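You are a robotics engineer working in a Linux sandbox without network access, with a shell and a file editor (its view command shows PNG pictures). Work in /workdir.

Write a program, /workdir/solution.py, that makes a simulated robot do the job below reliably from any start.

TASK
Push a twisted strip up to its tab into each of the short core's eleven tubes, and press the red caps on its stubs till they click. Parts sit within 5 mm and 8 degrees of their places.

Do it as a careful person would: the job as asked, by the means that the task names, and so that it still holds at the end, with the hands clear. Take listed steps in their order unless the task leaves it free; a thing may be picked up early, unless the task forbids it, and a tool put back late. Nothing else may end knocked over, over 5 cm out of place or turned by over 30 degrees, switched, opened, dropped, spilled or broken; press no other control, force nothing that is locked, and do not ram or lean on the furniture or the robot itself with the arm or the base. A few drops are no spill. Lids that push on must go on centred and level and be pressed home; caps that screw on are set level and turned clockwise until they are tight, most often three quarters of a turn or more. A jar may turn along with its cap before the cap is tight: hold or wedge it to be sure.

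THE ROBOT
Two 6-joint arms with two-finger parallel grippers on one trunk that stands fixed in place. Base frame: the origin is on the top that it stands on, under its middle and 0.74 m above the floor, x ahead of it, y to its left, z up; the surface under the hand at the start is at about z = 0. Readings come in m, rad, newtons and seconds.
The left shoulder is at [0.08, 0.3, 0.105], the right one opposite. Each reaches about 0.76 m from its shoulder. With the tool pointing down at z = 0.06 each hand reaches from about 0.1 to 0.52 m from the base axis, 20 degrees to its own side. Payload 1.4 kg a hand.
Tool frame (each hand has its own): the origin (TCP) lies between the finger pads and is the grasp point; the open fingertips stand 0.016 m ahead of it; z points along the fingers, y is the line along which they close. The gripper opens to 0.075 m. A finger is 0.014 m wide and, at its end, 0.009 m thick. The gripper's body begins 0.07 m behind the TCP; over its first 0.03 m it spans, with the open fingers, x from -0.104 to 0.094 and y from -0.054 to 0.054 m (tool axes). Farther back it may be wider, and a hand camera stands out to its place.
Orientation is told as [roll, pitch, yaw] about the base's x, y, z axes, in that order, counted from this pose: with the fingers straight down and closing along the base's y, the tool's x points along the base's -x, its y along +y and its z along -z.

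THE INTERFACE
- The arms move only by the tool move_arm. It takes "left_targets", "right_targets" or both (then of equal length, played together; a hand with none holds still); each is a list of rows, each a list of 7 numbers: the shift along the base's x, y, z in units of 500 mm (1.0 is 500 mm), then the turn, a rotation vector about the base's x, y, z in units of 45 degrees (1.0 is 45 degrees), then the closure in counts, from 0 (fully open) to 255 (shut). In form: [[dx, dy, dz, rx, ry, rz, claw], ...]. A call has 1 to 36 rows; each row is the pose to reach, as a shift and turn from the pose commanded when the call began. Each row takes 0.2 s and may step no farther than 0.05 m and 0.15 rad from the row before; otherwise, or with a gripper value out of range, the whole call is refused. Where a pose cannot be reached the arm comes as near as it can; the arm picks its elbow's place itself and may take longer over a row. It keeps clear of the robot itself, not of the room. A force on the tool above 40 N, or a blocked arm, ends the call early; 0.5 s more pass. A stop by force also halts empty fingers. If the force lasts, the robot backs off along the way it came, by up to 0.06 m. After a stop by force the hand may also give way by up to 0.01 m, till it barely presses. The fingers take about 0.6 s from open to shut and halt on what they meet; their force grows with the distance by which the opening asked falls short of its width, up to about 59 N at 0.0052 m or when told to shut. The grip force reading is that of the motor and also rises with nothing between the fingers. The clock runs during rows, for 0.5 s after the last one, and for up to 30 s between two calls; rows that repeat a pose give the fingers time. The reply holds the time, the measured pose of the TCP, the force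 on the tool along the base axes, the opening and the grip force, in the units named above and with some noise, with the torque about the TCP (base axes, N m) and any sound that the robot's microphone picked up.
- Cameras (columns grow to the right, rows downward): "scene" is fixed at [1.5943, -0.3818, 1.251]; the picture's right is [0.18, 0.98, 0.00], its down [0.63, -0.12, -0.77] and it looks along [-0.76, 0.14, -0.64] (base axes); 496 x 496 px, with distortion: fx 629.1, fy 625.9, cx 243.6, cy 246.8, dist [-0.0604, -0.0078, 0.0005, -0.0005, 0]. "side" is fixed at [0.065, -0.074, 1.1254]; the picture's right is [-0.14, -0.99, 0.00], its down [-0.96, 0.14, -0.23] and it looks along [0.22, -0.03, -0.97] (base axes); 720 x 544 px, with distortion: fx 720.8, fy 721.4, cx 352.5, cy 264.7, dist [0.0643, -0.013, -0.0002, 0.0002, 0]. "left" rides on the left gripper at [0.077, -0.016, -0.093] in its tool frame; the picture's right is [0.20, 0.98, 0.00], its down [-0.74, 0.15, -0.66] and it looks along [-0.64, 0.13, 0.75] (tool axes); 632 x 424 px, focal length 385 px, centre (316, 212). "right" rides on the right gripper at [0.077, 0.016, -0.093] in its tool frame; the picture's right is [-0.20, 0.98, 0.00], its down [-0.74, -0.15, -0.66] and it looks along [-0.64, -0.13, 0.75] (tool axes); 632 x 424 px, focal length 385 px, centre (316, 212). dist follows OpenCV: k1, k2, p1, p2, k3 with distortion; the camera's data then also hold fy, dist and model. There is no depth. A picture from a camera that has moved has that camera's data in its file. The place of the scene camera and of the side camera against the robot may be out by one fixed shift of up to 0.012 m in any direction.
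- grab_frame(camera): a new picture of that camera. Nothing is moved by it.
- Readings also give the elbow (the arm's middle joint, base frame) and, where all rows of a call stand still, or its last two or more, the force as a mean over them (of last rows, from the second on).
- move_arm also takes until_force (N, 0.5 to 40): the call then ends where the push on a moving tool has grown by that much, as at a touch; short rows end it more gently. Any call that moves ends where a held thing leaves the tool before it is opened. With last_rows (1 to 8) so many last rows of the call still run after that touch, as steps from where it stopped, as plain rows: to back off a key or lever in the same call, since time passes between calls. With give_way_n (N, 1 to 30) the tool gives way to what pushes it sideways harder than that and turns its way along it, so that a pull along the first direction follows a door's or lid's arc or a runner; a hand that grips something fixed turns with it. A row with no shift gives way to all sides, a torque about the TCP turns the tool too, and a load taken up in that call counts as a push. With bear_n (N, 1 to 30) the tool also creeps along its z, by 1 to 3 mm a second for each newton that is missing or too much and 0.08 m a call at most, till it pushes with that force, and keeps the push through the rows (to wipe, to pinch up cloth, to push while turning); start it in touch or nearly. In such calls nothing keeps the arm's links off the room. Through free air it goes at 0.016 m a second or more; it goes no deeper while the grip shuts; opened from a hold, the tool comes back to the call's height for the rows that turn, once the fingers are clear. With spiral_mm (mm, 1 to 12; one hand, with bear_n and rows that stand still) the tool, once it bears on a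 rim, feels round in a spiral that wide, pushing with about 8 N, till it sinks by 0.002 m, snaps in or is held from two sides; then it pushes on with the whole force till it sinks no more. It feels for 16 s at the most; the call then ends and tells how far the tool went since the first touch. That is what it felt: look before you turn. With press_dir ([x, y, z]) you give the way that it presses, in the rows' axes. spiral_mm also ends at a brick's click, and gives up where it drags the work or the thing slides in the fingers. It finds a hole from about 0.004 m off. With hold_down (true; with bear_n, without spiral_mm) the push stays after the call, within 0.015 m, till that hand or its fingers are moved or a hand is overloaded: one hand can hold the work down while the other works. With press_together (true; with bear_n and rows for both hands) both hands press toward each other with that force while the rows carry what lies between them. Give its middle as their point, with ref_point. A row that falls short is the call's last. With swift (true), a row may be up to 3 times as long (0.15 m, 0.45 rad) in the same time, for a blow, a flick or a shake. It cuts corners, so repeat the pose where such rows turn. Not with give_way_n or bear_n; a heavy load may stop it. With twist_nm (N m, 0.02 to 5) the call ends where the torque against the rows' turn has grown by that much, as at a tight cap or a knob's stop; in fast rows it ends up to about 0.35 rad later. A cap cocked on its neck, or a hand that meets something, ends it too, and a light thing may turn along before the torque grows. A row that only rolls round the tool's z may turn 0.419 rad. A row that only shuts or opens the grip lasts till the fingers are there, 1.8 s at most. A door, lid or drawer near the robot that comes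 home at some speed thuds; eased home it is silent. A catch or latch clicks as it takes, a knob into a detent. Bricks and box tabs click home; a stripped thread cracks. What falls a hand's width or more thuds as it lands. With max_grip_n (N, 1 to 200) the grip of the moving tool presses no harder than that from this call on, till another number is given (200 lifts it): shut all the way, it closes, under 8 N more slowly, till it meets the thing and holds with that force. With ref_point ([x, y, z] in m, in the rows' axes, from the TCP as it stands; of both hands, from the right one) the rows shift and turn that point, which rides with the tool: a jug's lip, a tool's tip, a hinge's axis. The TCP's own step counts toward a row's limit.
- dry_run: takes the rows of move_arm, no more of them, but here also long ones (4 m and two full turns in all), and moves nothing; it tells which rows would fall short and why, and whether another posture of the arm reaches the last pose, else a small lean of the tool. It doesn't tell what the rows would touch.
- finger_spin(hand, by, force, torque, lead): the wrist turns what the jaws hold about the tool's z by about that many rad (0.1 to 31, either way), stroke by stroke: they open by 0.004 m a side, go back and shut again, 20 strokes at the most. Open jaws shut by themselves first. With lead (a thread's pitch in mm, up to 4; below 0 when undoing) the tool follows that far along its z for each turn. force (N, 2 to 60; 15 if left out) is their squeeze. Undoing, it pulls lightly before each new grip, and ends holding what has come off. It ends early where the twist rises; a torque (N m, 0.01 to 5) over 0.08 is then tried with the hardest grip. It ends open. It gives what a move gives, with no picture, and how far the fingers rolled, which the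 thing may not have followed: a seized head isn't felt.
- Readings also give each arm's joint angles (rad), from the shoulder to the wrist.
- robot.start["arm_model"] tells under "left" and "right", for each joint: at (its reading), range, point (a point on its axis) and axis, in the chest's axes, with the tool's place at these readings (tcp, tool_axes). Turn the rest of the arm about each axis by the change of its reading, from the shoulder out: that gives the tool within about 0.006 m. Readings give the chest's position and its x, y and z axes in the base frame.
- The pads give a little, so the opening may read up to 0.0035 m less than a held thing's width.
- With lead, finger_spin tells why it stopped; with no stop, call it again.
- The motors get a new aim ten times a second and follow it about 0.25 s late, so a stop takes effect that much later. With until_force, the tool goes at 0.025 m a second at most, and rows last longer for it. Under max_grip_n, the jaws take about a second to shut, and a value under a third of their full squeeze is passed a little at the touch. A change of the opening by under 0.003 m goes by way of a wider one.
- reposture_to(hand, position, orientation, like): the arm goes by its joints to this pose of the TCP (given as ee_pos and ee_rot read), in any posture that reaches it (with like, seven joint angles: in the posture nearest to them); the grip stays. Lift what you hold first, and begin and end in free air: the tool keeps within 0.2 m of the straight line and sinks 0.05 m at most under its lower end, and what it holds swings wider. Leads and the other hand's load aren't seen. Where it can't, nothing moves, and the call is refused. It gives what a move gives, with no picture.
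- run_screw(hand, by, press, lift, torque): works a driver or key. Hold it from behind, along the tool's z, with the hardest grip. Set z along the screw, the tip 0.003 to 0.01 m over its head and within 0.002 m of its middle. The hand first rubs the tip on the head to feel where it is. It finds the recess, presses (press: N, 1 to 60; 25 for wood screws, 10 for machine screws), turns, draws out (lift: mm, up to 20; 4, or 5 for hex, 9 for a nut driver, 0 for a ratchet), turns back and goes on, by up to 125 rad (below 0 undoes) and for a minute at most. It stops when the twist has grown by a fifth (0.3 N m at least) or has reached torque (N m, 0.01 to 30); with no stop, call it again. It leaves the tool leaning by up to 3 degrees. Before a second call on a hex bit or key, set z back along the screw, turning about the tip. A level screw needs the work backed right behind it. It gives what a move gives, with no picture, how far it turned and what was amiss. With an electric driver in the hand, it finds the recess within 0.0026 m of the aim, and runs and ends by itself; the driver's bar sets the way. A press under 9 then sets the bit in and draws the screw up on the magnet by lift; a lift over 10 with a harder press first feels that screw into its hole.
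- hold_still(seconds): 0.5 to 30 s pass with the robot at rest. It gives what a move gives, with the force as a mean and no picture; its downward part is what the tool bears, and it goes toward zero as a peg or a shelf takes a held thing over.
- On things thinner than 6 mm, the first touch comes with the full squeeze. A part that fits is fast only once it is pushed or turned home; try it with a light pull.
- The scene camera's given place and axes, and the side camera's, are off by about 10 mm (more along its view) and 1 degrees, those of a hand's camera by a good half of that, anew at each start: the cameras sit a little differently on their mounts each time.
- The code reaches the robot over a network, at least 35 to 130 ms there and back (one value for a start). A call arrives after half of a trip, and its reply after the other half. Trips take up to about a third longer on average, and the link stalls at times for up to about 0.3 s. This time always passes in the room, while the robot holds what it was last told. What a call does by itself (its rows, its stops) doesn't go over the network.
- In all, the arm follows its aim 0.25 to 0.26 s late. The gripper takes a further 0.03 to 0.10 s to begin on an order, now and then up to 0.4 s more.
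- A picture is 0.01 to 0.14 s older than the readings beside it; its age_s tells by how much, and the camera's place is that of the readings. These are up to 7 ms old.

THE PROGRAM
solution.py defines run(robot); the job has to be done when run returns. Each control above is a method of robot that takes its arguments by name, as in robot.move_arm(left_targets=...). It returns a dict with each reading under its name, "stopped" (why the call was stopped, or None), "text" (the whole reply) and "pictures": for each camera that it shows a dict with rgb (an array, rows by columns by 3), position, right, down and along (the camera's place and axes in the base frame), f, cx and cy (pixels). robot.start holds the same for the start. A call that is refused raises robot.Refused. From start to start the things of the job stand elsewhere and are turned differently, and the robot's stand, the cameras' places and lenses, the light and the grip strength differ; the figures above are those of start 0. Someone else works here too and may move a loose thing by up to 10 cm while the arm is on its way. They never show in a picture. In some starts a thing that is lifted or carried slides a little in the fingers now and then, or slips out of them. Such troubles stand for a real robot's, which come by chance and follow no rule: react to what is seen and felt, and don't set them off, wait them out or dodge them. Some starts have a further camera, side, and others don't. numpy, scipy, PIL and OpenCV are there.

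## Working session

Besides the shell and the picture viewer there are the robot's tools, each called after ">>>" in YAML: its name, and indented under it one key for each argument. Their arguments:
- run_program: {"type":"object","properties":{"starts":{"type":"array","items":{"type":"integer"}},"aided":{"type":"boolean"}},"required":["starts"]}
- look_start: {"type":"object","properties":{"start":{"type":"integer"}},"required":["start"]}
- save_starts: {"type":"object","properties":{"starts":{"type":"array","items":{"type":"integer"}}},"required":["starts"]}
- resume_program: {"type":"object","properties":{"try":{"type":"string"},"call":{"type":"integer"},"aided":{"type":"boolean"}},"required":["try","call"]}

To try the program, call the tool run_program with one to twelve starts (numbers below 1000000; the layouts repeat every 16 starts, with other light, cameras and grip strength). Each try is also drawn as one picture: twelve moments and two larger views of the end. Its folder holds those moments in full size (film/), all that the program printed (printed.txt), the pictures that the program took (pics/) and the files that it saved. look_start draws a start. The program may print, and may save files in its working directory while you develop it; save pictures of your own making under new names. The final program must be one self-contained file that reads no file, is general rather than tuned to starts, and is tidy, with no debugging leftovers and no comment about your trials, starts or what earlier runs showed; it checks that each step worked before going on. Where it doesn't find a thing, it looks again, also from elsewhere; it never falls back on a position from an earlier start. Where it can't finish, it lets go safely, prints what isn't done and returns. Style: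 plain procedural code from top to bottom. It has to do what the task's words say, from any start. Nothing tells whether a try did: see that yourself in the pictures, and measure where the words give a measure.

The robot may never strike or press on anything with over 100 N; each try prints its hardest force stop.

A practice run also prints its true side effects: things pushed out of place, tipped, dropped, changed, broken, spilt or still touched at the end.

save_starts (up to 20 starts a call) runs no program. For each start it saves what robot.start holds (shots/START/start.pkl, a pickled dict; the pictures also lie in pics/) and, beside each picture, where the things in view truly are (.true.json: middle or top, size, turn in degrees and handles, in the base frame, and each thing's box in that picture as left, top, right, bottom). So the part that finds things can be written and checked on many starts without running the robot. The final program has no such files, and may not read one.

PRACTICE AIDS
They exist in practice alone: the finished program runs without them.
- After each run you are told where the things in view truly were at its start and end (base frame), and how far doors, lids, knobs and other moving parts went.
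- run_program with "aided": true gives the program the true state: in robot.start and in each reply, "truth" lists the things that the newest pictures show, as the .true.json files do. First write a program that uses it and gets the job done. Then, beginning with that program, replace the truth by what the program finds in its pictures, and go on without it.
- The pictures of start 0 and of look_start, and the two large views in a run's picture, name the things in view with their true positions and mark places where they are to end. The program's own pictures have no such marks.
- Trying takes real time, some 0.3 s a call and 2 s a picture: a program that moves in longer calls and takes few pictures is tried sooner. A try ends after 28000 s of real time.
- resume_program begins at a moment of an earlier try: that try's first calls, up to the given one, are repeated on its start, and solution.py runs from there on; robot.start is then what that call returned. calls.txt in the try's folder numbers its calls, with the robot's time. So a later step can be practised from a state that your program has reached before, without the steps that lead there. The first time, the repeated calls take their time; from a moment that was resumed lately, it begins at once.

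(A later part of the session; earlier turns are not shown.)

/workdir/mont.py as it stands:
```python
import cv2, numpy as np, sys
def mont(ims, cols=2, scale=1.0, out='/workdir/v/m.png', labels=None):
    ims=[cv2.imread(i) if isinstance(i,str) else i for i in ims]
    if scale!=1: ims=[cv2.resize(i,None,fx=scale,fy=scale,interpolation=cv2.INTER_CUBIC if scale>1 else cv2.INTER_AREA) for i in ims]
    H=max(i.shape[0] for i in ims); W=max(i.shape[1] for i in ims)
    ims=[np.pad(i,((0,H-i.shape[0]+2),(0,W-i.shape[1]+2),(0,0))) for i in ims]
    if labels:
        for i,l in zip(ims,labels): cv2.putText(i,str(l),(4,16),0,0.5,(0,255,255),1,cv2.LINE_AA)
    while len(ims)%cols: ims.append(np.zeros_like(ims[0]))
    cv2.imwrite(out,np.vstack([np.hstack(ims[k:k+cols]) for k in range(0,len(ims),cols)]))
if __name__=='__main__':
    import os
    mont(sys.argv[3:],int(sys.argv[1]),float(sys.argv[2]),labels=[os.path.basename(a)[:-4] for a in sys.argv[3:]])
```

>>> run_program:
  starts: [320,321,322,323,324,325]

```text
start 320: the program ran to its end; ended at 1342 s after 746 calls; force stops 0; side effects: none; picture: runs/053_start320/film.png
truly, at the start (base frame, m): tabbed strip middle [0.434, 0.103, 0.024], turned 20.0 degrees; tabbed strip middle [0.198, 0.213, 0.009], turned 90.0 degrees; tabbed strip middle [0.321, 0.34, 0.009], turned 169.0 degrees; tabbed strip middle [0.306, -0.035, 0.009], turned -60.0 degrees; tabbed strip middle [0.158, 0.006, 0.009], turned 35.0 degrees; tabbed strip middle [0.264, 0.254, 0.017], turned 81.0 degrees; tabbed strip middle [0.381, -0.324, 0.03], turned 10.0 degrees; tabbed strip middle [0.349, -0.541, 0.01], turned -138.0 degrees; tabbed strip middle [0.359, -0.39, 0.03], turned 0.0 degrees; tabbed strip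 middle [0.359, -0.423, 0.03], turned 0.0 degrees; tabbed strip middle [0.212, -0.332, 0.01], turned 53.0 degrees; red dust cap middle [0.166, -0.22, 0.01], turned 118.0 degrees; red dust cap middle [0.166, -0.064, 0.01], turned 99.0 degrees; leaflet middle [0.633, -0.108, 0.133], turned -90.0 degrees
truly, at the end (base frame, m): tabbed strip middle [0.409, -0.021, 0.043], turned 0.0 degrees; tabbed strip middle [0.409, -0.049, 0.043], turned 1.0 degrees; tabbed strip middle [0.409, 0.035, 0.043], turned 1.0 degrees; tabbed strip middle [0.409, -0.245, 0.043], turned 1.0 degrees; tabbed strip middle [0.409, -0.105, 0.043], turned 1.0 degrees; tabbed strip middle [0.409, -0.078, 0.043], turned 0.0 degrees; tabbed strip middle [0.409, 0.006, 0.043], turned 0.0 degrees; tabbed strip middle [0.409, -0.217, 0.043], turned 1.0 degrees; tabbed strip middle [0.409, -0.162, 0.043], turned 0.0 degrees; tabbed strip middle [0.409, -0.189, 0.043], turned 1.0 degrees; tabbed strip middle [0.409, -0.133, 0.043], turned 1.0 degrees; red dust cap middle [0.415, -0.24, 0.081], turned 132.0 degrees; red dust cap middle [0.415, 0.03, 0.081], turned 88.0 degrees

start 321: the program ran to its end; ended at 1211 s after 775 calls; force stops 0; side effects: none; picture: runs/053_start321/film.png
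truly, at the start (base frame, m): tabbed strip middle [0.324, 0.162, 0.029], turned 119.0 degrees; tabbed strip middle [0.276, 0.272, 0.024], turned 25.0 degrees; tabbed strip middle [0.332, 0.363, 0.009], turned 12.0 degrees; tabbed strip middle [0.345, -0.107, 0.009], turned -84.0 degrees; tabbed strip middle [0.238, 0.045, 0.009], turned 20.0 degrees; tabbed strip middle [0.22, -0.066, 0.01], turned 12.0 degrees; tabbed strip middle [0.211, -0.21, 0.01], turned 141.0 degrees; tabbed strip middle [0.359, -0.357, 0.03], turned 0.0 degrees; tabbed strip middle [0.359, -0.39, 0.03], turned 0.0 degrees; tabbed strip middle [0.363, -0.518, 0.011], turned 113.0 degrees; tabbed strip middle [0.205, -0.342, 0.01], turned 42.0 degrees; red dust cap middle [0.448, 0.174, 0.01], turned -25.0 degrees; red dust cap middle [0.234, -0.117, 0.01], turned 1.0 degrees; leaflet middle [0.633, -0.081, 0.133], turned -91.0 degrees
truly, at the end (base frame, m): tabbed strip middle [0.407, 0.034, 0.043], turned 0.0 degrees; tabbed strip middle [0.409, -0.021, 0.043], turned 1.0 degrees; tabbed strip middle [0.409, -0.077, 0.043], turned 0.0 degrees; tabbed strip middle [0.408, -0.049, 0.043], turned 0.0 degrees; tabbed strip middle [0.408, -0.105, 0.043], turned 1.0 degrees; tabbed strip middle [0.409, -0.245, 0.043], turned 0.0 degrees; tabbed strip middle [0.409, -0.133, 0.043], turned 1.0 degrees; tabbed strip middle [0.409, -0.189, 0.043], turned 1.0 degrees; tabbed strip middle [0.409, -0.161, 0.043], turned 1.0 degrees; tabbed strip middle [0.409, 0.007, 0.043], turned 1.0 degrees; tabbed strip middle [0.409, -0.217, 0.043], turned 0.0 degrees; red dust cap middle [0.415, -0.24, 0.081], turned -49.0 degrees; red dust cap middle [0.415, 0.03, 0.081], turned 2.0 degrees

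start 322: the program ran to its end; ended at 1428 s after 874 calls; force stops 0; side effects: none; picture: runs/053_start322/film.png
truly, at the start (base frame, m): tabbed strip middle [0.407, 0.327, 0.03], turned -4.0 degrees; tabbed strip middle [0.366, 0.401, 0.009], turned 165.0 degrees; tabbed strip middle [0.265, -0.053, 0.009], turned -147.0 degrees; tabbed strip middle [0.359, 0.228, 0.03], turned 0.0 degrees; tabbed strip middle [0.221, 0.14, 0.009], turned 99.0 degrees; tabbed strip middle [0.359, 0.162, 0.03], turned 0.0 degrees; tabbed strip middle [0.359, -0.274, 0.03], turned 0.0 degrees; tabbed strip middle [0.359, -0.307, 0.03], turned 0.0 degrees; tabbed strip middle [0.405, -0.493, 0.009], turned 54.0 degrees; tabbed strip middle [0.215, -0.236, 0.009], turned -116.0 degrees; tabbed strip middle [0.302, -0.177, 0.01], turned 101.0 degrees; red dust cap middle [0.197, 0.104, 0.01], turned -86.0 degrees; red dust cap middle [0.281, -0.212, 0.01], turned 73.0 degrees; leaflet middle [0.635, -0.072, 0.133], turned -91.0 degrees
truly, at the end (base frame, m): tabbed strip middle [0.409, -0.027, 0.043], turned 1.0 degrees; tabbed strip middle [0.409, 0.001, 0.043], turned -1.0 degrees; tabbed strip middle [0.409, 0.029, 0.043], turned 1.0 degrees; tabbed strip middle [0.409, -0.055, 0.043], turned -1.0 degrees; tabbed strip middle [0.408, 0.057, 0.043], turned -1.0 degrees; tabbed strip middle [0.409, -0.082, 0.043], turned -1.0 degrees; tabbed strip middle [0.409, -0.139, 0.043], turned 1.0 degrees; tabbed strip middle [0.409, -0.167, 0.043], turned 1.0 degrees; tabbed strip middle [0.409, -0.195, 0.043], turned 0.0 degrees; tabbed strip middle [0.409, -0.111, 0.043], turned 0.0 degrees; tabbed strip middle [0.409, 0.085, 0.043], turned 0.0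 degrees; red dust cap middle [0.415, 0.08, 0.081], turned -55.0 degrees; red dust cap middle [0.415, -0.19, 0.081], turned 44.0 degrees

start 323: the program ran to its end; ended at 1534 s after 836 calls; force stops 0; side effects: none; picture: runs/053_start323/film.png
truly, at the start (base frame, m): tabbed strip middle [0.282, 0.034, 0.009], turned 175.0 degrees; tabbed strip middle [0.257, 0.003, 0.009], turned -18.0 degrees; tabbed strip middle [0.285, 0.257, 0.027], turned -24.0 degrees; tabbed strip middle [0.344, 0.415, 0.009], turned -33.0 degrees; tabbed strip middle [0.191, 0.168, 0.009], turned -149.0 degrees; tabbed strip middle [0.359, 0.162, 0.03], turned 0.0 degrees; tabbed strip middle [0.359, -0.274, 0.03], turned 0.0 degrees; tabbed strip middle [0.207, -0.321, 0.013], turned 146.0 degrees; tabbed strip middle [0.221, -0.136, 0.01], turned -63.0 degrees; tabbed strip middle [0.322, -0.163, 0.009], turned 91.0 degrees; tabbed strip middle [0.325, -0.483, 0.01], turned -9.0 degrees; red dust cap middle [0.339, -0.087, 0.01], turned -2.0 degrees; red dust cap middle [0.293, -0.222, 0.01], turned 101.0 degrees; leaflet middle [0.632, -0.05, 0.133], turned -89.0 degrees
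truly, at the end (base frame, m): tabbed strip middle [0.409, -0.139, 0.043], turned 0.0 degrees; tabbed strip middle [0.408, -0.111, 0.043], turned 0.0 degrees; tabbed strip middle [0.409, 0.084, 0.043], turned 0.0 degrees; tabbed strip middle [0.409, -0.054, 0.043], turned -1.0 degrees; tabbed strip middle [0.409, 0.029, 0.043], turned 1.0 degrees; tabbed strip middle [0.409, -0.083, 0.043], turned 0.0 degrees; tabbed strip middle [0.409, -0.195, 0.043], turned 0.0 degrees; tabbed strip middle [0.409, 0.0, 0.043], turned 0.0 degrees; tabbed strip middle [0.409, -0.027, 0.043], turned 0.0 degrees; tabbed strip middle [0.409, 0.057, 0.043], turned 0.0 degrees; tabbed strip middle [0.408, -0.167, 0.043], turned 0.0 degrees; red dust cap middle [0.415, -0.19, 0.081], turned -113.0 degrees; red dust cap middle [0.415, 0.08, 0.081], turned 142.0 degrees

start 324: the program ran to its end; ended at 1301 s after 748 calls; force stops 0; side effects: none; picture: runs/053_start324/film.png
truly, at the start (base frame, m): tabbed strip middle [0.359, 0.377, 0.03], turned 0.0 degrees; tabbed strip middle [0.359, 0.344, 0.03], turned 0.0 degrees; tabbed strip middle [0.326, 0.483, 0.009], turned 49.0 degrees; tabbed strip middle [0.216, 0.361, 0.009], turned 91.0 degrees; tabbed strip middle [0.281, 0.038, 0.009], turned -15.0 degrees; tabbed strip middle [0.191, 0.169, 0.009], turned 61.0 degrees; tabbed strip middle [0.291, -0.174, 0.01], turned -178.0 degrees; tabbed strip middle [0.359, -0.257, 0.03], turned 0.0 degrees; tabbed strip middle [0.303, -0.083, 0.01], turned -129.0 degrees; tabbed strip middle [0.347, -0.412, 0.01], turned 6.0 degrees; tabbed strip middle [0.359, -0.356, 0.03], turned 0.0 degrees; red dust cap middle [0.33, 0.121, 0.01], turned -37.0 degrees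; red dust cap middle [0.2, -0.138, 0.01], turned 11.0 degrees; leaflet middle [0.639, -0.005, 0.133], turned -90.0 degrees
truly, at the end (base frame, m): tabbed strip middle [0.409, 0.051, 0.043], turned 0.0 degrees; tabbed strip middle [0.409, -0.005, 0.043], turned 0.0 degrees; tabbed strip middle [0.409, 0.079, 0.043], turned 0.0 degrees; tabbed strip middle [0.409, 0.023, 0.043], turned 0.0 degrees; tabbed strip middle [0.409, 0.136, 0.043], turned -1.0 degrees; tabbed strip middle [0.409, -0.033, 0.043], turned 0.0 degrees; tabbed strip middle [0.409, -0.145, 0.043], turned 0.0 degrees; tabbed strip middle [0.407, -0.061, 0.043], turned 0.0 degrees; tabbed strip middle [0.409, 0.107, 0.043], turned 0.0 degrees; tabbed strip middle [0.409, -0.117, 0.043], turned 0.0 degrees; tabbed strip middle [0.409, -0.089, 0.043], turned 0.0 degrees; red dust cap middle [0.415, 0.13, 0.082], turned -179.0 degrees; red dust cap middle [0.415, -0.14, 0.081], turned -22.0 degrees

start 325: the program ran to its end; ended at 2010 s after 1279 calls; force stops 0; side effects: none; picture: runs/053_start325/film.png
truly, at the start (base frame, m): tabbed strip middle [0.309, 0.477, 0.03], turned 0.0 degrees; tabbed strip middle [0.182, 0.242, 0.009], turned -100.0 degrees; tabbed strip middle [0.309, 0.411, 0.03], turned 0.0 degrees; tabbed strip middle [0.186, 0.412, 0.009], turned 90.0 degrees; tabbed strip middle [0.228, 0.544, 0.009], turned 6.0 degrees; tabbed strip middle [0.292, 0.054, 0.009], turned -95.0 degrees; tabbed strip middle [0.162, 0.034, 0.009], turned -32.0 degrees; tabbed strip middle [0.173, -0.091, 0.01], turned -160.0 degrees; tabbed strip middle [0.201, -0.136, 0.019], turned -13.0 degrees; tabbed strip middle [0.307, -0.347, 0.01], turned 45.0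 degrees; tabbed strip middle [0.309, -0.256, 0.03], turned 0.0 degrees; red dust cap middle [0.167, 0.055, 0.01], turned 141.0 degrees; red dust cap middle [0.287, 0.182, 0.01], turned -26.0 degrees; leaflet middle [0.579, 0.076, 0.133], turned -91.0 degrees
truly, at the end (base frame, m): tabbed strip middle [0.359, 0.235, 0.043], turned -1.0 degrees; tabbed strip middle [0.359, -0.017, 0.043], turned -1.0 degrees; tabbed strip middle [0.359, 0.207, 0.043], turned 0.0 degrees; tabbed strip middle [0.359, 0.011, 0.043], turned 0.0 degrees; tabbed strip middle [0.359, -0.045, 0.043], turned -1.0 degrees; tabbed strip middle [0.359, 0.095, 0.043], turned -1.0 degrees; tabbed strip middle [0.359, 0.151, 0.043], turned -1.0 degrees; tabbed strip middle [0.359, 0.123, 0.043], turned -1.0 degrees; tabbed strip middle [0.357, 0.04, 0.043], turned 0.0 degrees; tabbed strip middle [0.359, 0.067, 0.043], turned 0.0 degrees; red dust cap middle [0.365, -0.04, 0.081], turned 158.0 degrees; red dust cap middle [0.365, 0.23, 0.081], turned 25.0 degrees; leaflet middle [0.579, 0.076, 0.133], turned -91.0 degrees
```

```bash
cd /workdir; for s in 320 321 322 323 324 325; do echo "== $s"; tail -n 5 runs/053_start$s/printed.txt | cut -c1-220; done; ls runs/053_start325/film | head -20
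```

```text
== 320
== 321
== 322
== 323
== 324
== 325
00_0s.png
01_50s.png
02_102s.png
03_178s.png
04_290s.png
05_448s.png
06_731s.png
07_902s.png
08_1113s.png
09_1378s.png
10_1698s.png
11_2010s.png
```

View /workdir/runs/053_start325/film.png

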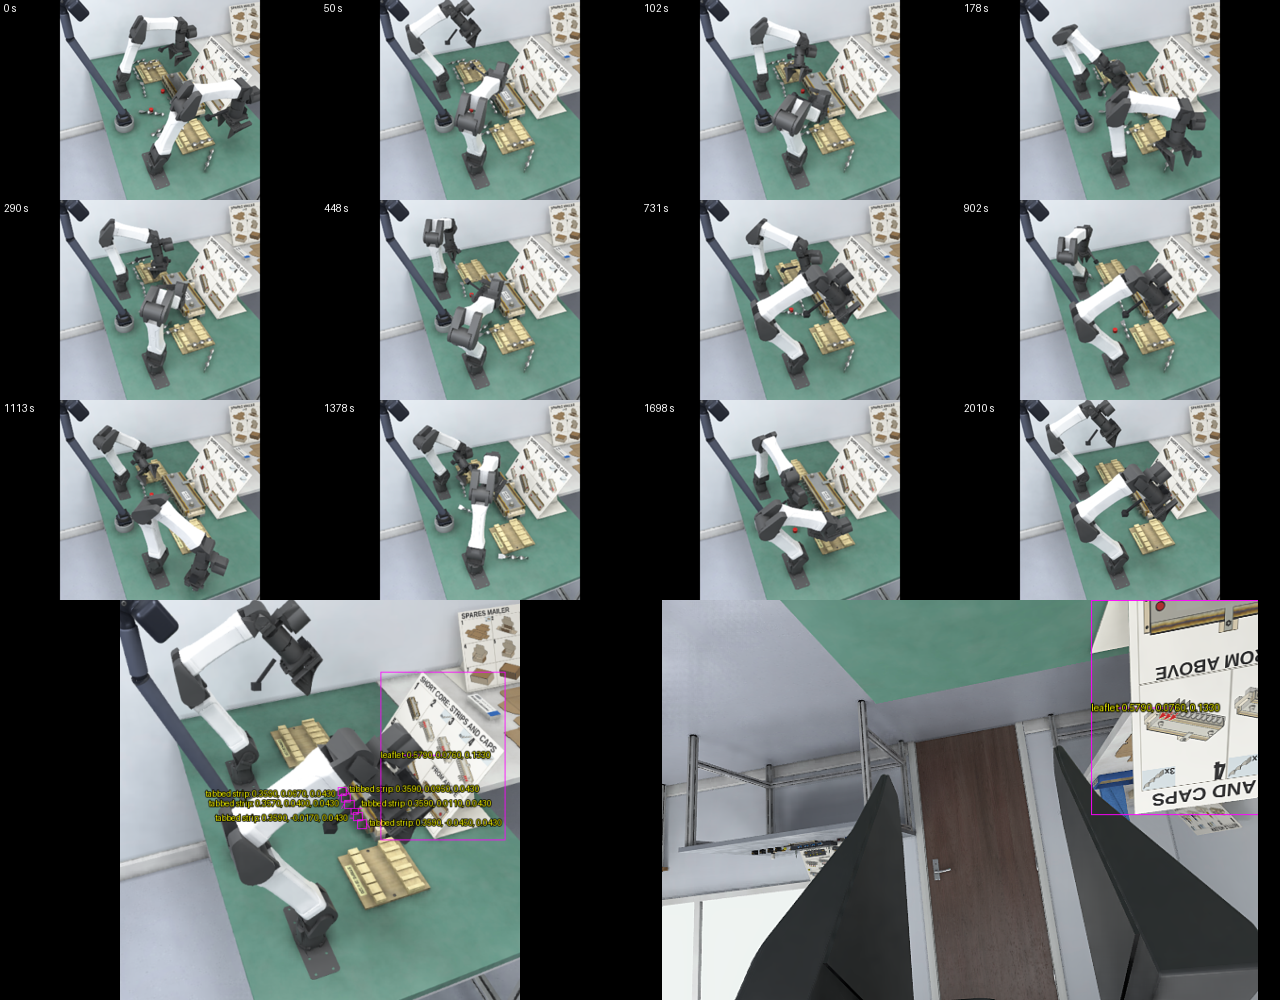

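```bash
cd /workdir; wc -c runs/053_start32*/printed.txt; cat dev/p9_main.py | tail -n 150; ls runs/053_start325/pics | grep -v json | tail -n 12; cat dev/tally.sh
```

```text
0 runs/053_start320/printed.txt
0 runs/053_start321/printed.txt
0 runs/053_start322/printed.txt
0 runs/053_start323/printed.txt
0 runs/053_start324/printed.txt
0 runs/053_start325/printed.txt
0 total


# ---------------------------------------------------------------- the job

def feel_empty_fingers():
    still = [[0, 0, 0, 0, 0, 0, 255]] * 4
    reply = call("move_arm", left_targets=still, right_targets=still)
    W["empty"] = {h: (reply[h + "_opening"], reply[h + "_grip_force"]) for h in HANDS}
    dbg("empty", W["empty"])  #DBG


def attempt(step, *arguments):
    """Run one step of the job. If it breaks off, empty the hands so that the next can begin."""
    try:
        return step(*arguments)
    except (ArithmeticError, TypeError, ValueError) as error:
        print("A step broke off:", error, traceback.format_exc()[-700:])  #DBG
        print("A step broke off:", error)
    for h in HANDS:
        if W["held"][h] is not None:
            (give_up_cap if W["held"][h]["shape"] is CAP_SHAPE else give_up_strip)(h)
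    return True


def clearing_step(tube):
    """Take away a part that the tabs would shut in, or a strip that crowds one. False if there is none to be had.

    The strips go before a cap that needs a tight grasp, unless they lie so near it that they could
    knock it under the core; and they don't go into a tube that is over such a part.
    """
    caps = [cap for cap in W["caps"] if by_the_mouths(apply(cap["T"], CAP_SHAPE)).any()]
    X = endangered()
    strips = [strip for strip in W["strips"]
              if crowding(apply(strip["T"], SPINE), X).min() < (0.055 if strip["fails"] < 0.5 else 0.001)]
    over = np.any(abs(apply(inv(in_tube(tube, 0)), X)[:, 1]) < 0.06)
    manners = ASIDE if over else MANNERS
    apart = [strip for strip in strips if not caps_beside(strip["T"], caps, 0.032)]
    hemmed = [cap for strip in strips for cap in caps_beside(strip["T"], caps, 0.032) if cap["fails"] < 3]
    return (cap_step(caps, None, ROOMY) or strip_step(apart, tube, manners)
            or cap_step(hemmed, None, MANNERS + LAST_RESORT) or strip_step(strips, tube, manners)
            or cap_step(caps, None) or over and freeing_step(strips, tube))


def freeing_step(strips, tube):
    """With none of these strips to be had otherwise: take away a cap beside one, or else a strip as best can be."""
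    caps = [cap for strip in strips for cap in caps_beside(strip["T"], W["caps"])]
    return cap_step(caps, None) or strip_step(strips, tube, LAST_RESORT)


def fill_tubes():
    """Fill the tubes in turn. Caps are moved if the tabs would shut them in, or if they bar the last strips."""
    surveys, missing = 0, 0
    for _ in range(90):
        checkpoint()  #DBG
        if W["filled"].all() or surveys > 3:
            break
        if parts_missing() > missing:
            survey(mat_points()[by_the_mouths(mat_points())])
            dbg("missing", missing, parts_missing())  #DBG
        missing = parts_missing()
        if not (attempt(clearing_step, next_tube()) or attempt(strip_step, W["strips"], next_tube())
                or surveys and attempt(freeing_step, W["strips"], next_tube())):
            surveys += 1
            survey(mat_points())
            dbg_map()  #DBG


def inspect_tabs():
    """Look at every tab and seat again those that have shifted, till they and their neighbours are right."""
    doubtful = W["filled"].copy()
    for _ in range(3 * TUBES):
        if not doubtful.any():
            break
        checkpoint()  #DBG
        tube = int(np.argmax(doubtful))
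        h = max(HANDS, key=lambda arm: can_insert(arm, tube) + SIDE[arm] * in_tube(tube, 0)[1, 3])
        make_room(h, seating_way(h, tube))
        short, roll, sure = check_tab(h, tube)
        W["seated"][tube], doubtful[tube] = sure and short < 0.0035 and abs(roll) < 5.5 * DEG, False
        if not W["seated"][tube]:
            seat(h, tube, short, roll)
            doubtful |= W["filled"] & (abs(np.arange(TUBES) - tube) == 1)


def cap_stubs():
    surveys = 0
    for _ in range(30):
        checkpoint()  #DBG
        if all(W["capped"]) or surveys > 2:
            break
        if not any(attempt(cap_step, W["caps"], stub) for stub, done in enumerate(W["capped"]) if not done):
            surveys += 1
            survey(mat_points())


def report():
    for tube in np.flatnonzero(~W["seated"]):
        print(f"Not done: tube {tube + 1} from the left", "is not seated." if W["filled"][tube] else "has no strip.")
    for stub, side in enumerate(HANDS):
        if not W["clicked"][stub]:
            print(f"Not done: the {side} stub", "has a cap that isn't home." if W["capped"][stub] else "has no cap.")


def work():
    for _ in range(3):
        fill_tubes()
        filled = W["filled"].copy()
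        attempt(inspect_tabs)
        if np.array_equal(filled, W["filled"]):
            break
    cap_stubs()
    attempt(inspect_tabs)


def run(robot):
    W.update(robot=robot, reply=robot.start, random=np.random.default_rng(0), strips=[], caps=[],
             filled=np.zeros(TUBES, bool), seated=np.zeros(TUBES, bool), capped=[False, False], clicked=[False, False],
             claw=dict.fromkeys(HANDS, 0), aim=dict.fromkeys(HANDS), held=dict.fromkeys(HANDS),
             tints={h: [] for h in HANDS})
    W["mount"] = {h: inv(read_pose(h)) @ given_pose(robot.start["pictures"][h]) for h in HANDS}
    start_calibration()
    feel_empty_fingers()
    for h in HANDS:
        park(h)
    if any(calibrate_arms(limit) for limit in (50, 50, 100, 400)):
        survey(mat_points())
        dbg_map()  #DBG
        work()
    else:
        print("Not done: the core was not found.")
    for h in HANDS:
        park(h)
    report()
929_right.png
932_right.png
934_right.png
936_right.png
939_right.png
951_left.png
956_left.png
960_left.png
973_right.png
978_left.png
991_right.png
996_right.png
#!/bin/bash
for d in /workdir/runs/$1_*; do echo "$(basename $d) chose $(grep -c ' chose ' $d/dbg.txt) giveup $(grep -c ' give up ' $d/dbg.txt) seat $(grep -c 'tab held' $d/dbg.txt) thud $(grep -c thud $d/dbg.txt) leant $(grep -c leant $d/dbg.txt) $(grep -E 'Not done|exit|broke off|Error' $d/dbg.txt | cut -c1-80 | head -3 | tr '\n' ' ')"; done
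```

```bash
cd /workdir; ls runs/053_start325/pics | grep -v json | sort -n | tail -n 16 | tr '\n' ' '; python mont.py 4 0.6 $(ls runs/053_start325/pics | grep -v json | sort -n | tail -n 16 | sed 's#^#runs/053_start325/pics/#')
```

```text
1290_left.png 1293_right.png 1308_left.png 1309_right.png 1321_right.png 1323_left.png 1326_left.png 1329_left.png 1331_left.png 1333_left.png 1335_left.png 1337_left.png 1339_left.png 1341_left.png 1344_right.png 1346_right.png 
```

View /workdir/v/m.png

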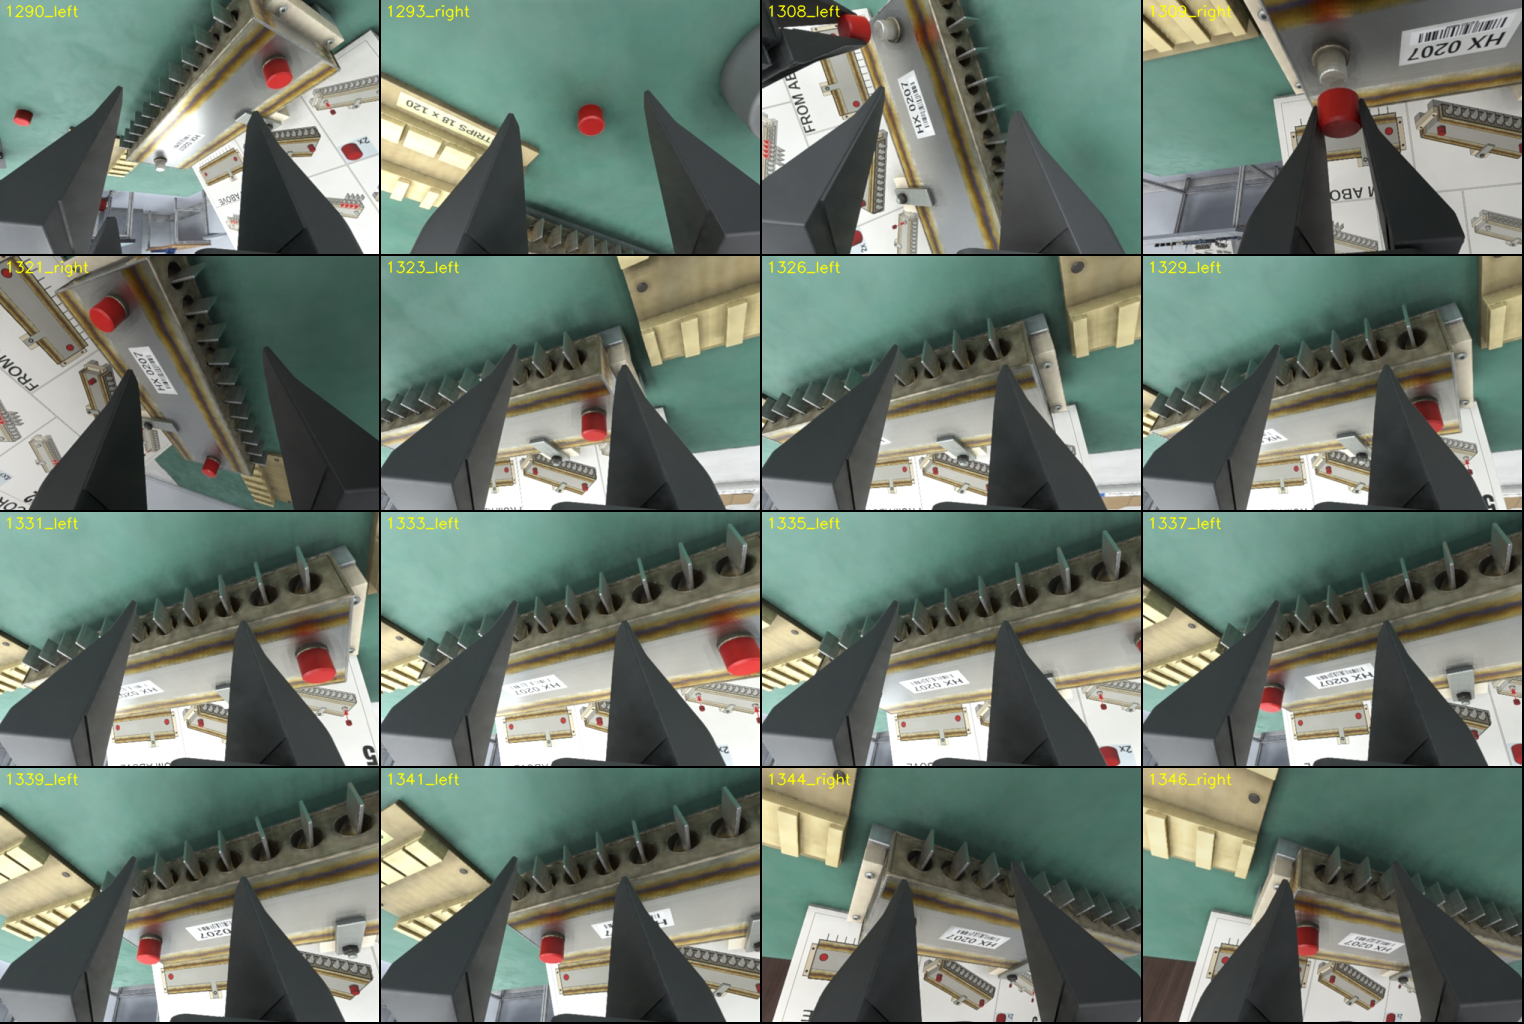

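>>> run_program:
  starts: [326,327,328,329,330,331]

```text
start 326: the program ran to its end; ended at 1525 s after 922 calls; force stops 1, the hardest at 50 N; side effects: none; picture: runs/054_start326/film.png
truly, at the start (base frame, m): tabbed strip middle [0.37, 0.295, 0.013], turned -104.0 degrees; tabbed strip middle [0.359, 0.194, 0.03], turned 0.0 degrees; tabbed strip middle [0.303, 0.316, 0.009], turned 117.0 degrees; tabbed strip middle [0.359, 0.128, 0.03], turned 0.0 degrees; tabbed strip middle [0.231, 0.015, 0.009], turned -46.0 degrees; tabbed strip middle [0.323, 0.024, 0.015], turned 85.0 degrees; tabbed strip middle [0.289, -0.105, 0.009], turned 178.0 degrees; tabbed strip middle [0.359, -0.407, 0.03], turned 0.0 degrees; tabbed strip middle [0.293, -0.598, 0.009], turned -146.0 degrees; tabbed strip middle [0.359, -0.473, 0.03], turned 0.0 degrees; tabbed strip middle [0.275, -0.283, 0.01], turned -129.0 degrees; red dust cap middle [0.198, -0.155, 0.01], turned -161.0 degrees; red dust cap middle [0.228, -0.416, 0.01], turned -140.0 degrees; leaflet middle [0.627, -0.171, 0.133], turned -92.0 degrees
truly, at the end (base frame, m): tabbed strip middle [0.409, -0.127, 0.043], turned 0.0 degrees; tabbed strip middle [0.409, -0.043, 0.043], turned 0.0 degrees; tabbed strip middle [0.408, -0.015, 0.043], turned 0.0 degrees; tabbed strip middle [0.409, -0.071, 0.043], turned 1.0 degrees; tabbed strip middle [0.409, -0.295, 0.043], turned 1.0 degrees; tabbed strip middle [0.409, -0.099, 0.043], turned 1.0 degrees; tabbed strip middle [0.409, -0.155, 0.043], turned 1.0 degrees; tabbed strip middle [0.409, -0.211, 0.043], turned 0.0 degrees; tabbed strip middle [0.409, -0.267, 0.043], turned 0.0 degrees; tabbed strip middle [0.409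, -0.239, 0.043], turned 1.0 degrees; tabbed strip middle [0.409, -0.183, 0.043], turned 0.0 degrees; red dust cap middle [0.415, -0.29, 0.081], turned 169.0 degrees; red dust cap middle [0.415, -0.02, 0.081], turned -154.0 degrees; leaflet middle [0.627, -0.171, 0.133], turned -92.0 degrees

start 327: the program ran to its end; ended at 1375 s after 899 calls; force stops 0; side effects: none; picture: runs/054_start327/film.png
truly, at the start (base frame, m): tabbed strip middle [0.194, 0.126, 0.009], turned 91.0 degrees; tabbed strip middle [0.325, 0.272, 0.012], turned -51.0 degrees; tabbed strip middle [0.359, 0.161, 0.03], turned 0.0 degrees; tabbed strip middle [0.347, 0.008, 0.015], turned 89.0 degrees; tabbed strip middle [0.255, -0.155, 0.009], turned -155.0 degrees; tabbed strip middle [0.238, -0.017, 0.009], turned 97.0 degrees; tabbed strip middle [0.191, -0.378, 0.009], turned -3.0 degrees; tabbed strip middle [0.359, -0.407, 0.03], turned 0.0 degrees; tabbed strip middle [0.253, -0.255, 0.01], turned 3.0 degrees; tabbed strip middle [0.359, -0.473, 0.03], turned 0.0 degrees; tabbed strip middle [0.405, -0.565, 0.009], turned 46.0 degrees; red dust cap middle [0.133, -0.098, 0.01], turned 2.0 degrees; red dust cap middle [0.289, -0.303, 0.01], turned 29.0 degrees; leaflet middle [0.635, -0.147, 0.133], turned -90.0 degrees
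truly, at the end (base frame, m): tabbed strip middle [0.409, -0.128, 0.043], turned 0.0 degrees; tabbed strip middle [0.409, -0.071, 0.043], turned 0.0 degrees; tabbed strip middle [0.409, -0.043, 0.043], turned 0.0 degrees; tabbed strip middle [0.409, -0.155, 0.043], turned 0.0 degrees; tabbed strip middle [0.409, -0.183, 0.043], turned 1.0 degrees; tabbed strip middle [0.409, -0.296, 0.043], turned 0.0 degrees; tabbed strip middle [0.409, -0.015, 0.043], turned 0.0 degrees; tabbed strip middle [0.409, -0.238, 0.043], turned 0.0 degrees; tabbed strip middle [0.409, -0.211, 0.043], turned 0.0 degrees; tabbed strip middle [0.409, -0.267, 0.043], turned 0.0 degrees; tabbed strip middle [0.407, -0.099, 0.043], turned 0.0 degrees; red dust cap middle [0.415, -0.29, 0.081], turned -22.0 degrees; red dust cap middle [0.415, -0.02, 0.081], turned 30.0 degrees; leaflet middle [0.635, -0.147, 0.133], turned -90.0 degrees

start 328: the program ran to its end; ended at 1576 s after 969 calls; force stops 0; side effects: none; picture: runs/054_start328/film.png
truly, at the start (base frame, m): tabbed strip middle [0.279, 0.099, 0.015], turned -100.0 degrees; tabbed strip middle [0.309, 0.244, 0.03], turned 0.0 degrees; tabbed strip middle [0.309, 0.211, 0.03], turned 0.0 degrees; tabbed strip middle [0.127, 0.029, 0.009], turned 95.0 degrees; tabbed strip middle [0.259, -0.065, 0.009], turned -117.0 degrees; tabbed strip middle [0.304, 0.323, 0.009], turned 169.0 degrees; tabbed strip middle [0.198, -0.434, 0.01], turned -90.0 degrees; tabbed strip middle [0.226, -0.226, 0.01], turned 32.0 degrees; tabbed strip middle [0.309, -0.39, 0.03], turned 0.0 degrees; tabbed strip middle [0.309, -0.423, 0.03], turned 0.0 degrees; tabbed strip middle [0.344, -0.528, 0.01], turned -178.0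 degrees; red dust cap middle [0.171, 0.199, 0.01], turned -179.0 degrees; red dust cap middle [0.24, -0.053, 0.01], turned -10.0 degrees; leaflet middle [0.576, -0.121, 0.133], turned -92.0 degrees
truly, at the end (base frame, m): tabbed strip middle [0.359, 0.035, 0.043], turned 0.0 degrees; tabbed strip middle [0.359, -0.022, 0.043], turned 0.0 degrees; tabbed strip middle [0.359, -0.05, 0.043], turned 0.0 degrees; tabbed strip middle [0.359, -0.217, 0.043], turned 1.0 degrees; tabbed strip middle [0.359, -0.106, 0.043], turned 0.0 degrees; tabbed strip middle [0.359, 0.006, 0.043], turned 0.0 degrees; tabbed strip middle [0.359, -0.189, 0.043], turned 1.0 degrees; tabbed strip middle [0.359, -0.245, 0.043], turned 1.0 degrees; tabbed strip middle [0.359, -0.133, 0.043], turned 1.0 degrees; tabbed strip middle [0.359, -0.161, 0.043], turned 1.0 degrees; tabbed strip middle [0.359, -0.077, 0.043], turned 0.0 degrees; red dust cap middle [0.365, 0.03, 0.081], turned 151.0 degrees; red dust cap middle [0.365, -0.24, 0.081], turned 78.0 degrees; leaflet middle [0.576, -0.121, 0.133], turned -92.0 degrees

start 329: the program ran to its end; ended at 1492 s after 869 calls; force stops 0; side effects: none; picture: runs/054_start329/film.png
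truly, at the start (base frame, m): tabbed strip middle [0.272, 0.293, 0.009], turned -48.0 degrees; tabbed strip middle [0.326, 0.54, 0.022], turned 22.0 degrees; tabbed strip middle [0.359, 0.461, 0.03], turned 0.0 degrees; tabbed strip middle [0.323, 0.129, 0.009], turned -55.0 degrees; tabbed strip middle [0.359, 0.395, 0.03], turned 0.0 degrees; tabbed strip middle [0.359, 0.362, 0.03], turned 0.0 degrees; tabbed strip middle [0.359, -0.074, 0.03], turned 0.0 degrees; tabbed strip middle [0.196, -0.028, 0.009], turned 174.0 degrees; tabbed strip middle [0.359, -0.14, 0.03], turned 0.0 degrees; tabbed strip middle [0.385, -0.264, 0.009], turned 12.0 degrees; tabbed strip middle [0.235, -0.263, 0.009], turned -79.0 degrees; red dust cap middle [0.174, 0.019, 0.01], turned -68.0 degrees; red dust cap middle [0.193, 0.104, 0.01], turned -6.0 degrees; leaflet middle [0.628, 0.129, 0.133], turned -91.0 degrees
truly, at the end (base frame, m): tabbed strip middle [0.409, 0.118, 0.043], turned 0.0 degrees; tabbed strip middle [0.408, 0.284, 0.043], turned 0.0 degrees; tabbed strip middle [0.409, 0.229, 0.043], turned 0.0 degrees; tabbed strip middle [0.409, 0.256, 0.043], turned 0.0 degrees; tabbed strip middle [0.409, 0.202, 0.043], turned 0.0 degrees; tabbed strip middle [0.409, 0.173, 0.043], turned 0.0 degrees; tabbed strip middle [0.409, 0.144, 0.043], turned 0.0 degrees; tabbed strip middle [0.409, 0.005, 0.043], turned 0.0 degrees; tabbed strip middle [0.409, 0.089, 0.043], turned 0.0 degrees; tabbed strip middle [0.409, 0.061, 0.043], turned 0.0 degrees; tabbed strip middle [0.409, 0.034, 0.043], turned 0.0 degrees; red dust cap middle [0.415, 0.01, 0.081], turned 40.0 degrees; red dust cap middle [0.415, 0.28, 0.081], turned 24.0 degrees; leaflet middle [0.628,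 0.129, 0.133], turned -91.0 degrees

start 330: the program ran to its end; ended at 1765 s after 997 calls; force stops 3, the hardest at 50 N; side effects: none; picture: runs/054_start330/film.png
truly, at the start (base frame, m): tabbed strip middle [0.206, 0.36, 0.009], turned -103.0 degrees; tabbed strip middle [0.353, 0.342, 0.009], turned -1.0 degrees; tabbed strip middle [0.162, 0.148, 0.009], turned 86.0 degrees; tabbed strip middle [0.365, 0.214, 0.026], turned 178.0 degrees; tabbed strip middle [0.309, 0.145, 0.03], turned 0.0 degrees; tabbed strip middle [0.309, 0.112, 0.03], turned 0.0 degrees; tabbed strip middle [0.145, -0.037, 0.009], turned 152.0 degrees; tabbed strip middle [0.204, -0.111, 0.009], turned 167.0 degrees; tabbed strip middle [0.267, -0.031, 0.01], turned 104.0 degrees; tabbed strip middle [0.236, -0.237, 0.01], turned 44.0 degrees; tabbed strip middle [0.303, -0.541, 0.01], turned -163.0 degrees; red dust cap middle [0.158, -0.08, 0.01], turned 65.0 degrees; red dust cap middle [0.251, -0.158, 0.01], turned 162.0 degrees; leaflet middle [0.586, -0.112, 0.133], turned -90.0 degrees
truly, at the end (base frame, m): tabbed strip middle [0.358, -0.133, 0.043], turned 0.0 degrees; tabbed strip middle [0.359, -0.077, 0.043], turned -1.0 degrees; tabbed strip middle [0.358, -0.189, 0.043], turned 0.0 degrees; tabbed strip middle [0.357, -0.105, 0.043], turned 0.0 degrees; tabbed strip middle [0.359, -0.021, 0.043], turned 0.0 degrees; tabbed strip middle [0.359, -0.217, 0.043], turned 1.0 degrees; tabbed strip middle [0.357, 0.035, 0.043], turned 0.0 degrees; tabbed strip middle [0.359, -0.245, 0.043], turned 0.0 degrees; tabbed strip middle [0.358, -0.161, 0.043], turned 0.0 degrees; tabbed strip middle [0.357, 0.008, 0.043], turned 0.0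 degrees; tabbed strip middle [0.359, -0.049, 0.043], turned -1.0 degrees; red dust cap middle [0.365, -0.24, 0.081], turned 154.0 degrees; red dust cap middle [0.365, 0.03, 0.081], turned 44.0 degrees; leaflet middle [0.586, -0.112, 0.133], turned -90.0 degrees

start 331: the program ran to its end; ended at 1448 s after 867 calls; force stops 0; side effects: none; picture: runs/054_start331/film.png
truly, at the start (base frame, m): tabbed strip middle [0.359, 0.227, 0.03], turned 0.0 degrees; tabbed strip middle [0.359, 0.194, 0.03], turned 0.0 degrees; tabbed strip middle [0.285, 0.324, 0.009], turned 33.0 degrees; tabbed strip middle [0.302, -0.111, 0.009], turned 81.0 degrees; tabbed strip middle [0.359, 0.095, 0.03], turned 0.0 degrees; tabbed strip middle [0.249, 0.08, 0.009], turned -88.0 degrees; tabbed strip middle [0.359, -0.374, 0.03], turned 0.0 degrees; tabbed strip middle [0.244, -0.174, 0.009], turned -125.0 degrees; tabbed strip middle [0.359, -0.44, 0.03], turned 0.0 degrees; tabbed strip middle [0.296, -0.608, 0.009], turned 147.0 degrees; tabbed strip middle [0.216, -0.419, 0.01], turned -114.0 degrees; red dust cap middle [0.254, -0.057, 0.01], turned -163.0 degrees; red dust cap middle [0.277, -0.258, 0.01], turned -137.0 degrees; leaflet middle [0.634, -0.073, 0.133], turned -90.0 degrees
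truly, at the end (base frame, m): tabbed strip middle [0.409, -0.071, 0.043], turned 0.0 degrees; tabbed strip middle [0.409, -0.1, 0.043], turned 0.0 degrees; tabbed strip middle [0.409, -0.043, 0.043], turned 0.0 degrees; tabbed strip middle [0.409, -0.268, 0.043], turned 0.0 degrees; tabbed strip middle [0.409, -0.184, 0.043], turned 0.0 degrees; tabbed strip middle [0.409, -0.128, 0.043], turned 0.0 degrees; tabbed strip middle [0.409, -0.295, 0.043], turned 0.0 degrees; tabbed strip middle [0.407, -0.014, 0.043], turned 0.0 degrees; tabbed strip middle [0.409, -0.156, 0.043], turned 0.0 degrees; tabbed strip middle [0.409, -0.212, 0.043], turned 0.0 degrees; tabbed strip middle [0.409, -0.24, 0.043], turned 0.0 degrees; red dust cap middle [0.415, -0.02, 0.081], turned 166.0 degrees; red dust cap middle [0.415, -0.29, 0.081], turned 81.0 degrees
```

```bash
cd /workdir; wc -c runs/054_start3*/printed.txt; cp solution.py dev/final054.py; mkdir -p dev/bak054 && cp dev/p[1-9]*.py dev/bak054/; for s in 326 330; do echo "== $s"; ls runs/054_start$s | head; grep -n -i -E "stop|force" runs/054_start$s/calls.txt | grep -v -i "until_force" | cut -c1-240 | head -12; done; head -n 5 runs/054_start330/calls.txt | cut -c1-240
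```

```text
0 runs/054_start326/printed.txt
0 runs/054_start327/printed.txt
0 runs/054_start328/printed.txt
0 runs/054_start329/printed.txt
0 runs/054_start330/printed.txt
0 runs/054_start331/printed.txt
0 total
== 326
calls.txt
film
film.png
pics
printed.txt
solution.py
== 330
calls.txt
film
film.png
pics
printed.txt
solution.py
1 1.9 s move_arm
2 4.3 s move_arm
3 6.7 s move_arm
4 9.0 s move_arm
5 9.1 s grab_frame
```

View /workdir/runs/054_start330/film.png

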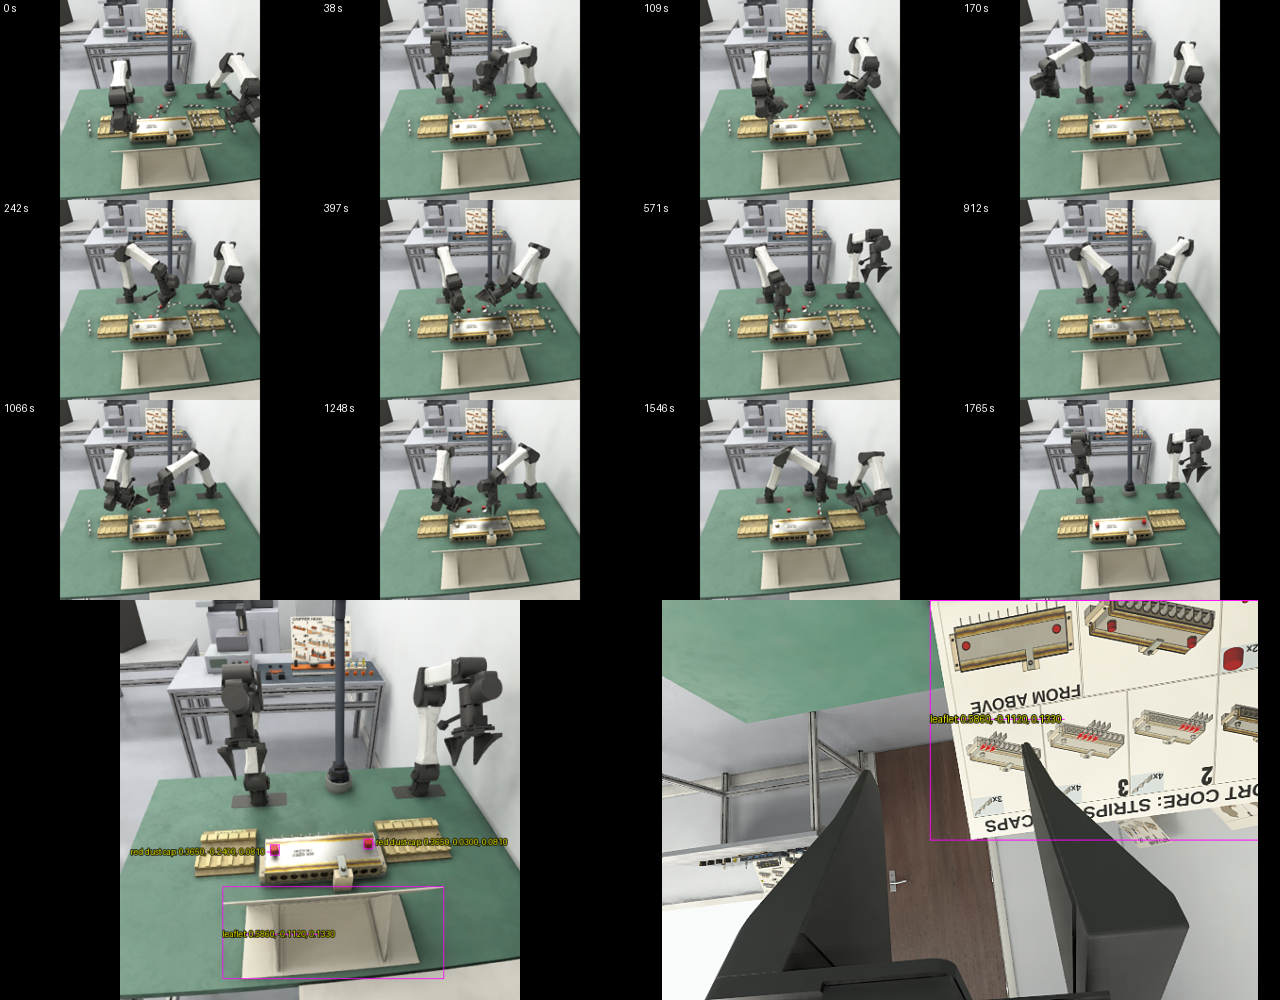

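```bash
cd /workdir; grep -n -i -E "DBG|dbg|truth|open\(|pickle|imwrite|np\.save|TODO|trial|start [0-9]|run 0|practice|aided|traceback" solution.py | head; echo ---; grep -n "print(" solution.py | cut -c1-170; echo ---; grep -n -E "^(import|from) " solution.py; echo ---; grep -n "#" solution.py | cut -c1-150; echo ---; sed -n 1,30p solution.py
```

```text
---
2313:        print("A step broke off:", error)
2388:        print(f"Not done: tube {tube + 1} from the left", "is not seated." if W["filled"][tube] else "has no strip.")
2391:            print(f"Not done: the {side} stub", "has a cap that isn't home." if W["capped"][stub] else "has no cap.")
2419:        print("Not done: the core was not found.")
---
6:import functools
7:import itertools
8:import math
10:import cv2
11:import numpy as np
12:from scipy.spatial import cKDTree
13:from scipy.spatial.distance import cdist
14:from scipy.spatial.transform import Rotation
---
23:# The arm: link lengths, the forearm's bend, the tool's offset from the roll axis; joint ranges and the rest posture.
29:# A finger's cross-sections in the tool frame: z, the x of its sloping back, its thickness.
33:# The core. Its frame lies in the middle mouth, with x along the tubes and z up.
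38:# Boxes in its frame, with z from the table: body, brackets, clamp, capped stubs; the racks' plates and combs.
46:# All that the program knows: readings, commands, calibration and the map of the parts.
50:# ---------------------------------------------------------------- geometry
108:# ---------------------------------------------------------------- kinematics
152:# ---------------------------------------------------------------- calibration
153:# Unknowns: for each arm six joint offsets and six errors of its camera's mount; the core's x, y, yaw.
206:# ---------------------------------------------------------------- pictures
314:# ---------------------------------------------------------------- the core
457:# ---------------------------------------------------------------- strips
458:# A strip's frame lies in its middle, with x toward the tip and z across the tab.
682:# ---------------------------------------------------------------- caps
683:# A cap's frame lies in its middle, with z up.
774:# ---------------------------------------------------------------- the map of loose parts
875:# ---------------------------------------------------------------- clearance
987:# ---------------------------------------------------------------- moving
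1170:# ---------------------------------------------------------------- looking
1247:# ---------------------------------------------------------------- finding things
1350:# ---------------------------------------------------------------- taking parts up and laying them down
1351:# The manners of taking a part: whether it goes straight to its place, and the fingers' margin from other parts.
1475:# ---------------------------------------------------------------- grasps on strips
1679:# ---------------------------------------------------------------- pushing strips in
2020:# ---------------------------------------------------------------- caps on stubs
2023:# The hand's leans on a fallen cap: the two pitches between which it turns the cap, and its yaw from the cap's axis.
2300:# ---------------------------------------------------------------- the job
---
"""Push eleven twisted strips into the short core's tubes, then press the red caps onto its stubs.

The hand cameras calibrate both arms on the core and map the loose parts. One hand holds a strip
by its tab while the other hand's camera guides it into the tube.
"""
import functools
import itertools
import math

import cv2
import numpy as np
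from scipy.spatial import cKDTree
from scipy.spatial.distance import cdist
from scipy.spatial.transform import Rotation

HANDS = ("left", "right")
SIDE = {"left": 1.0, "right": -1.0}
OTHER = {"left": "right", "right": "left"}
EX, EY, EZ = np.eye(3)
DOWN = np.diag([-1.0, 1.0, -1.0])
DEG = np.pi / 180

# The arm: link lengths, the forearm's bend, the tool's offset from the roll axis; joint ranges and the rest posture.
UPPER, FORE, BEND, WRIST, TOOL, CRANK = 0.264, 0.2522, 0.2402, 0.074, 0.166, 0.0443
Q_LOW = np.array([-2.0, -1.535, 0.035, -1.535, -1.535, -2.059])
Q_HIGH = np.array([2.0, 2.059, 3.054, 1.535, 1.535, 2.059])
REST = np.array([0.0, -0.45, 1.55, 1.4, 0.0, 0.0])
FULL_OPENING, FINGER_TIP = 0.075, 0.013
# A finger's cross-sections in the tool frame: z, the x of its sloping back, its thickness.
FINGER = np.array([(0.012, -0.006, 0.0025), (-0.014, -0.027, 0.007), (-0.033, -0.043, 0.0145),
```

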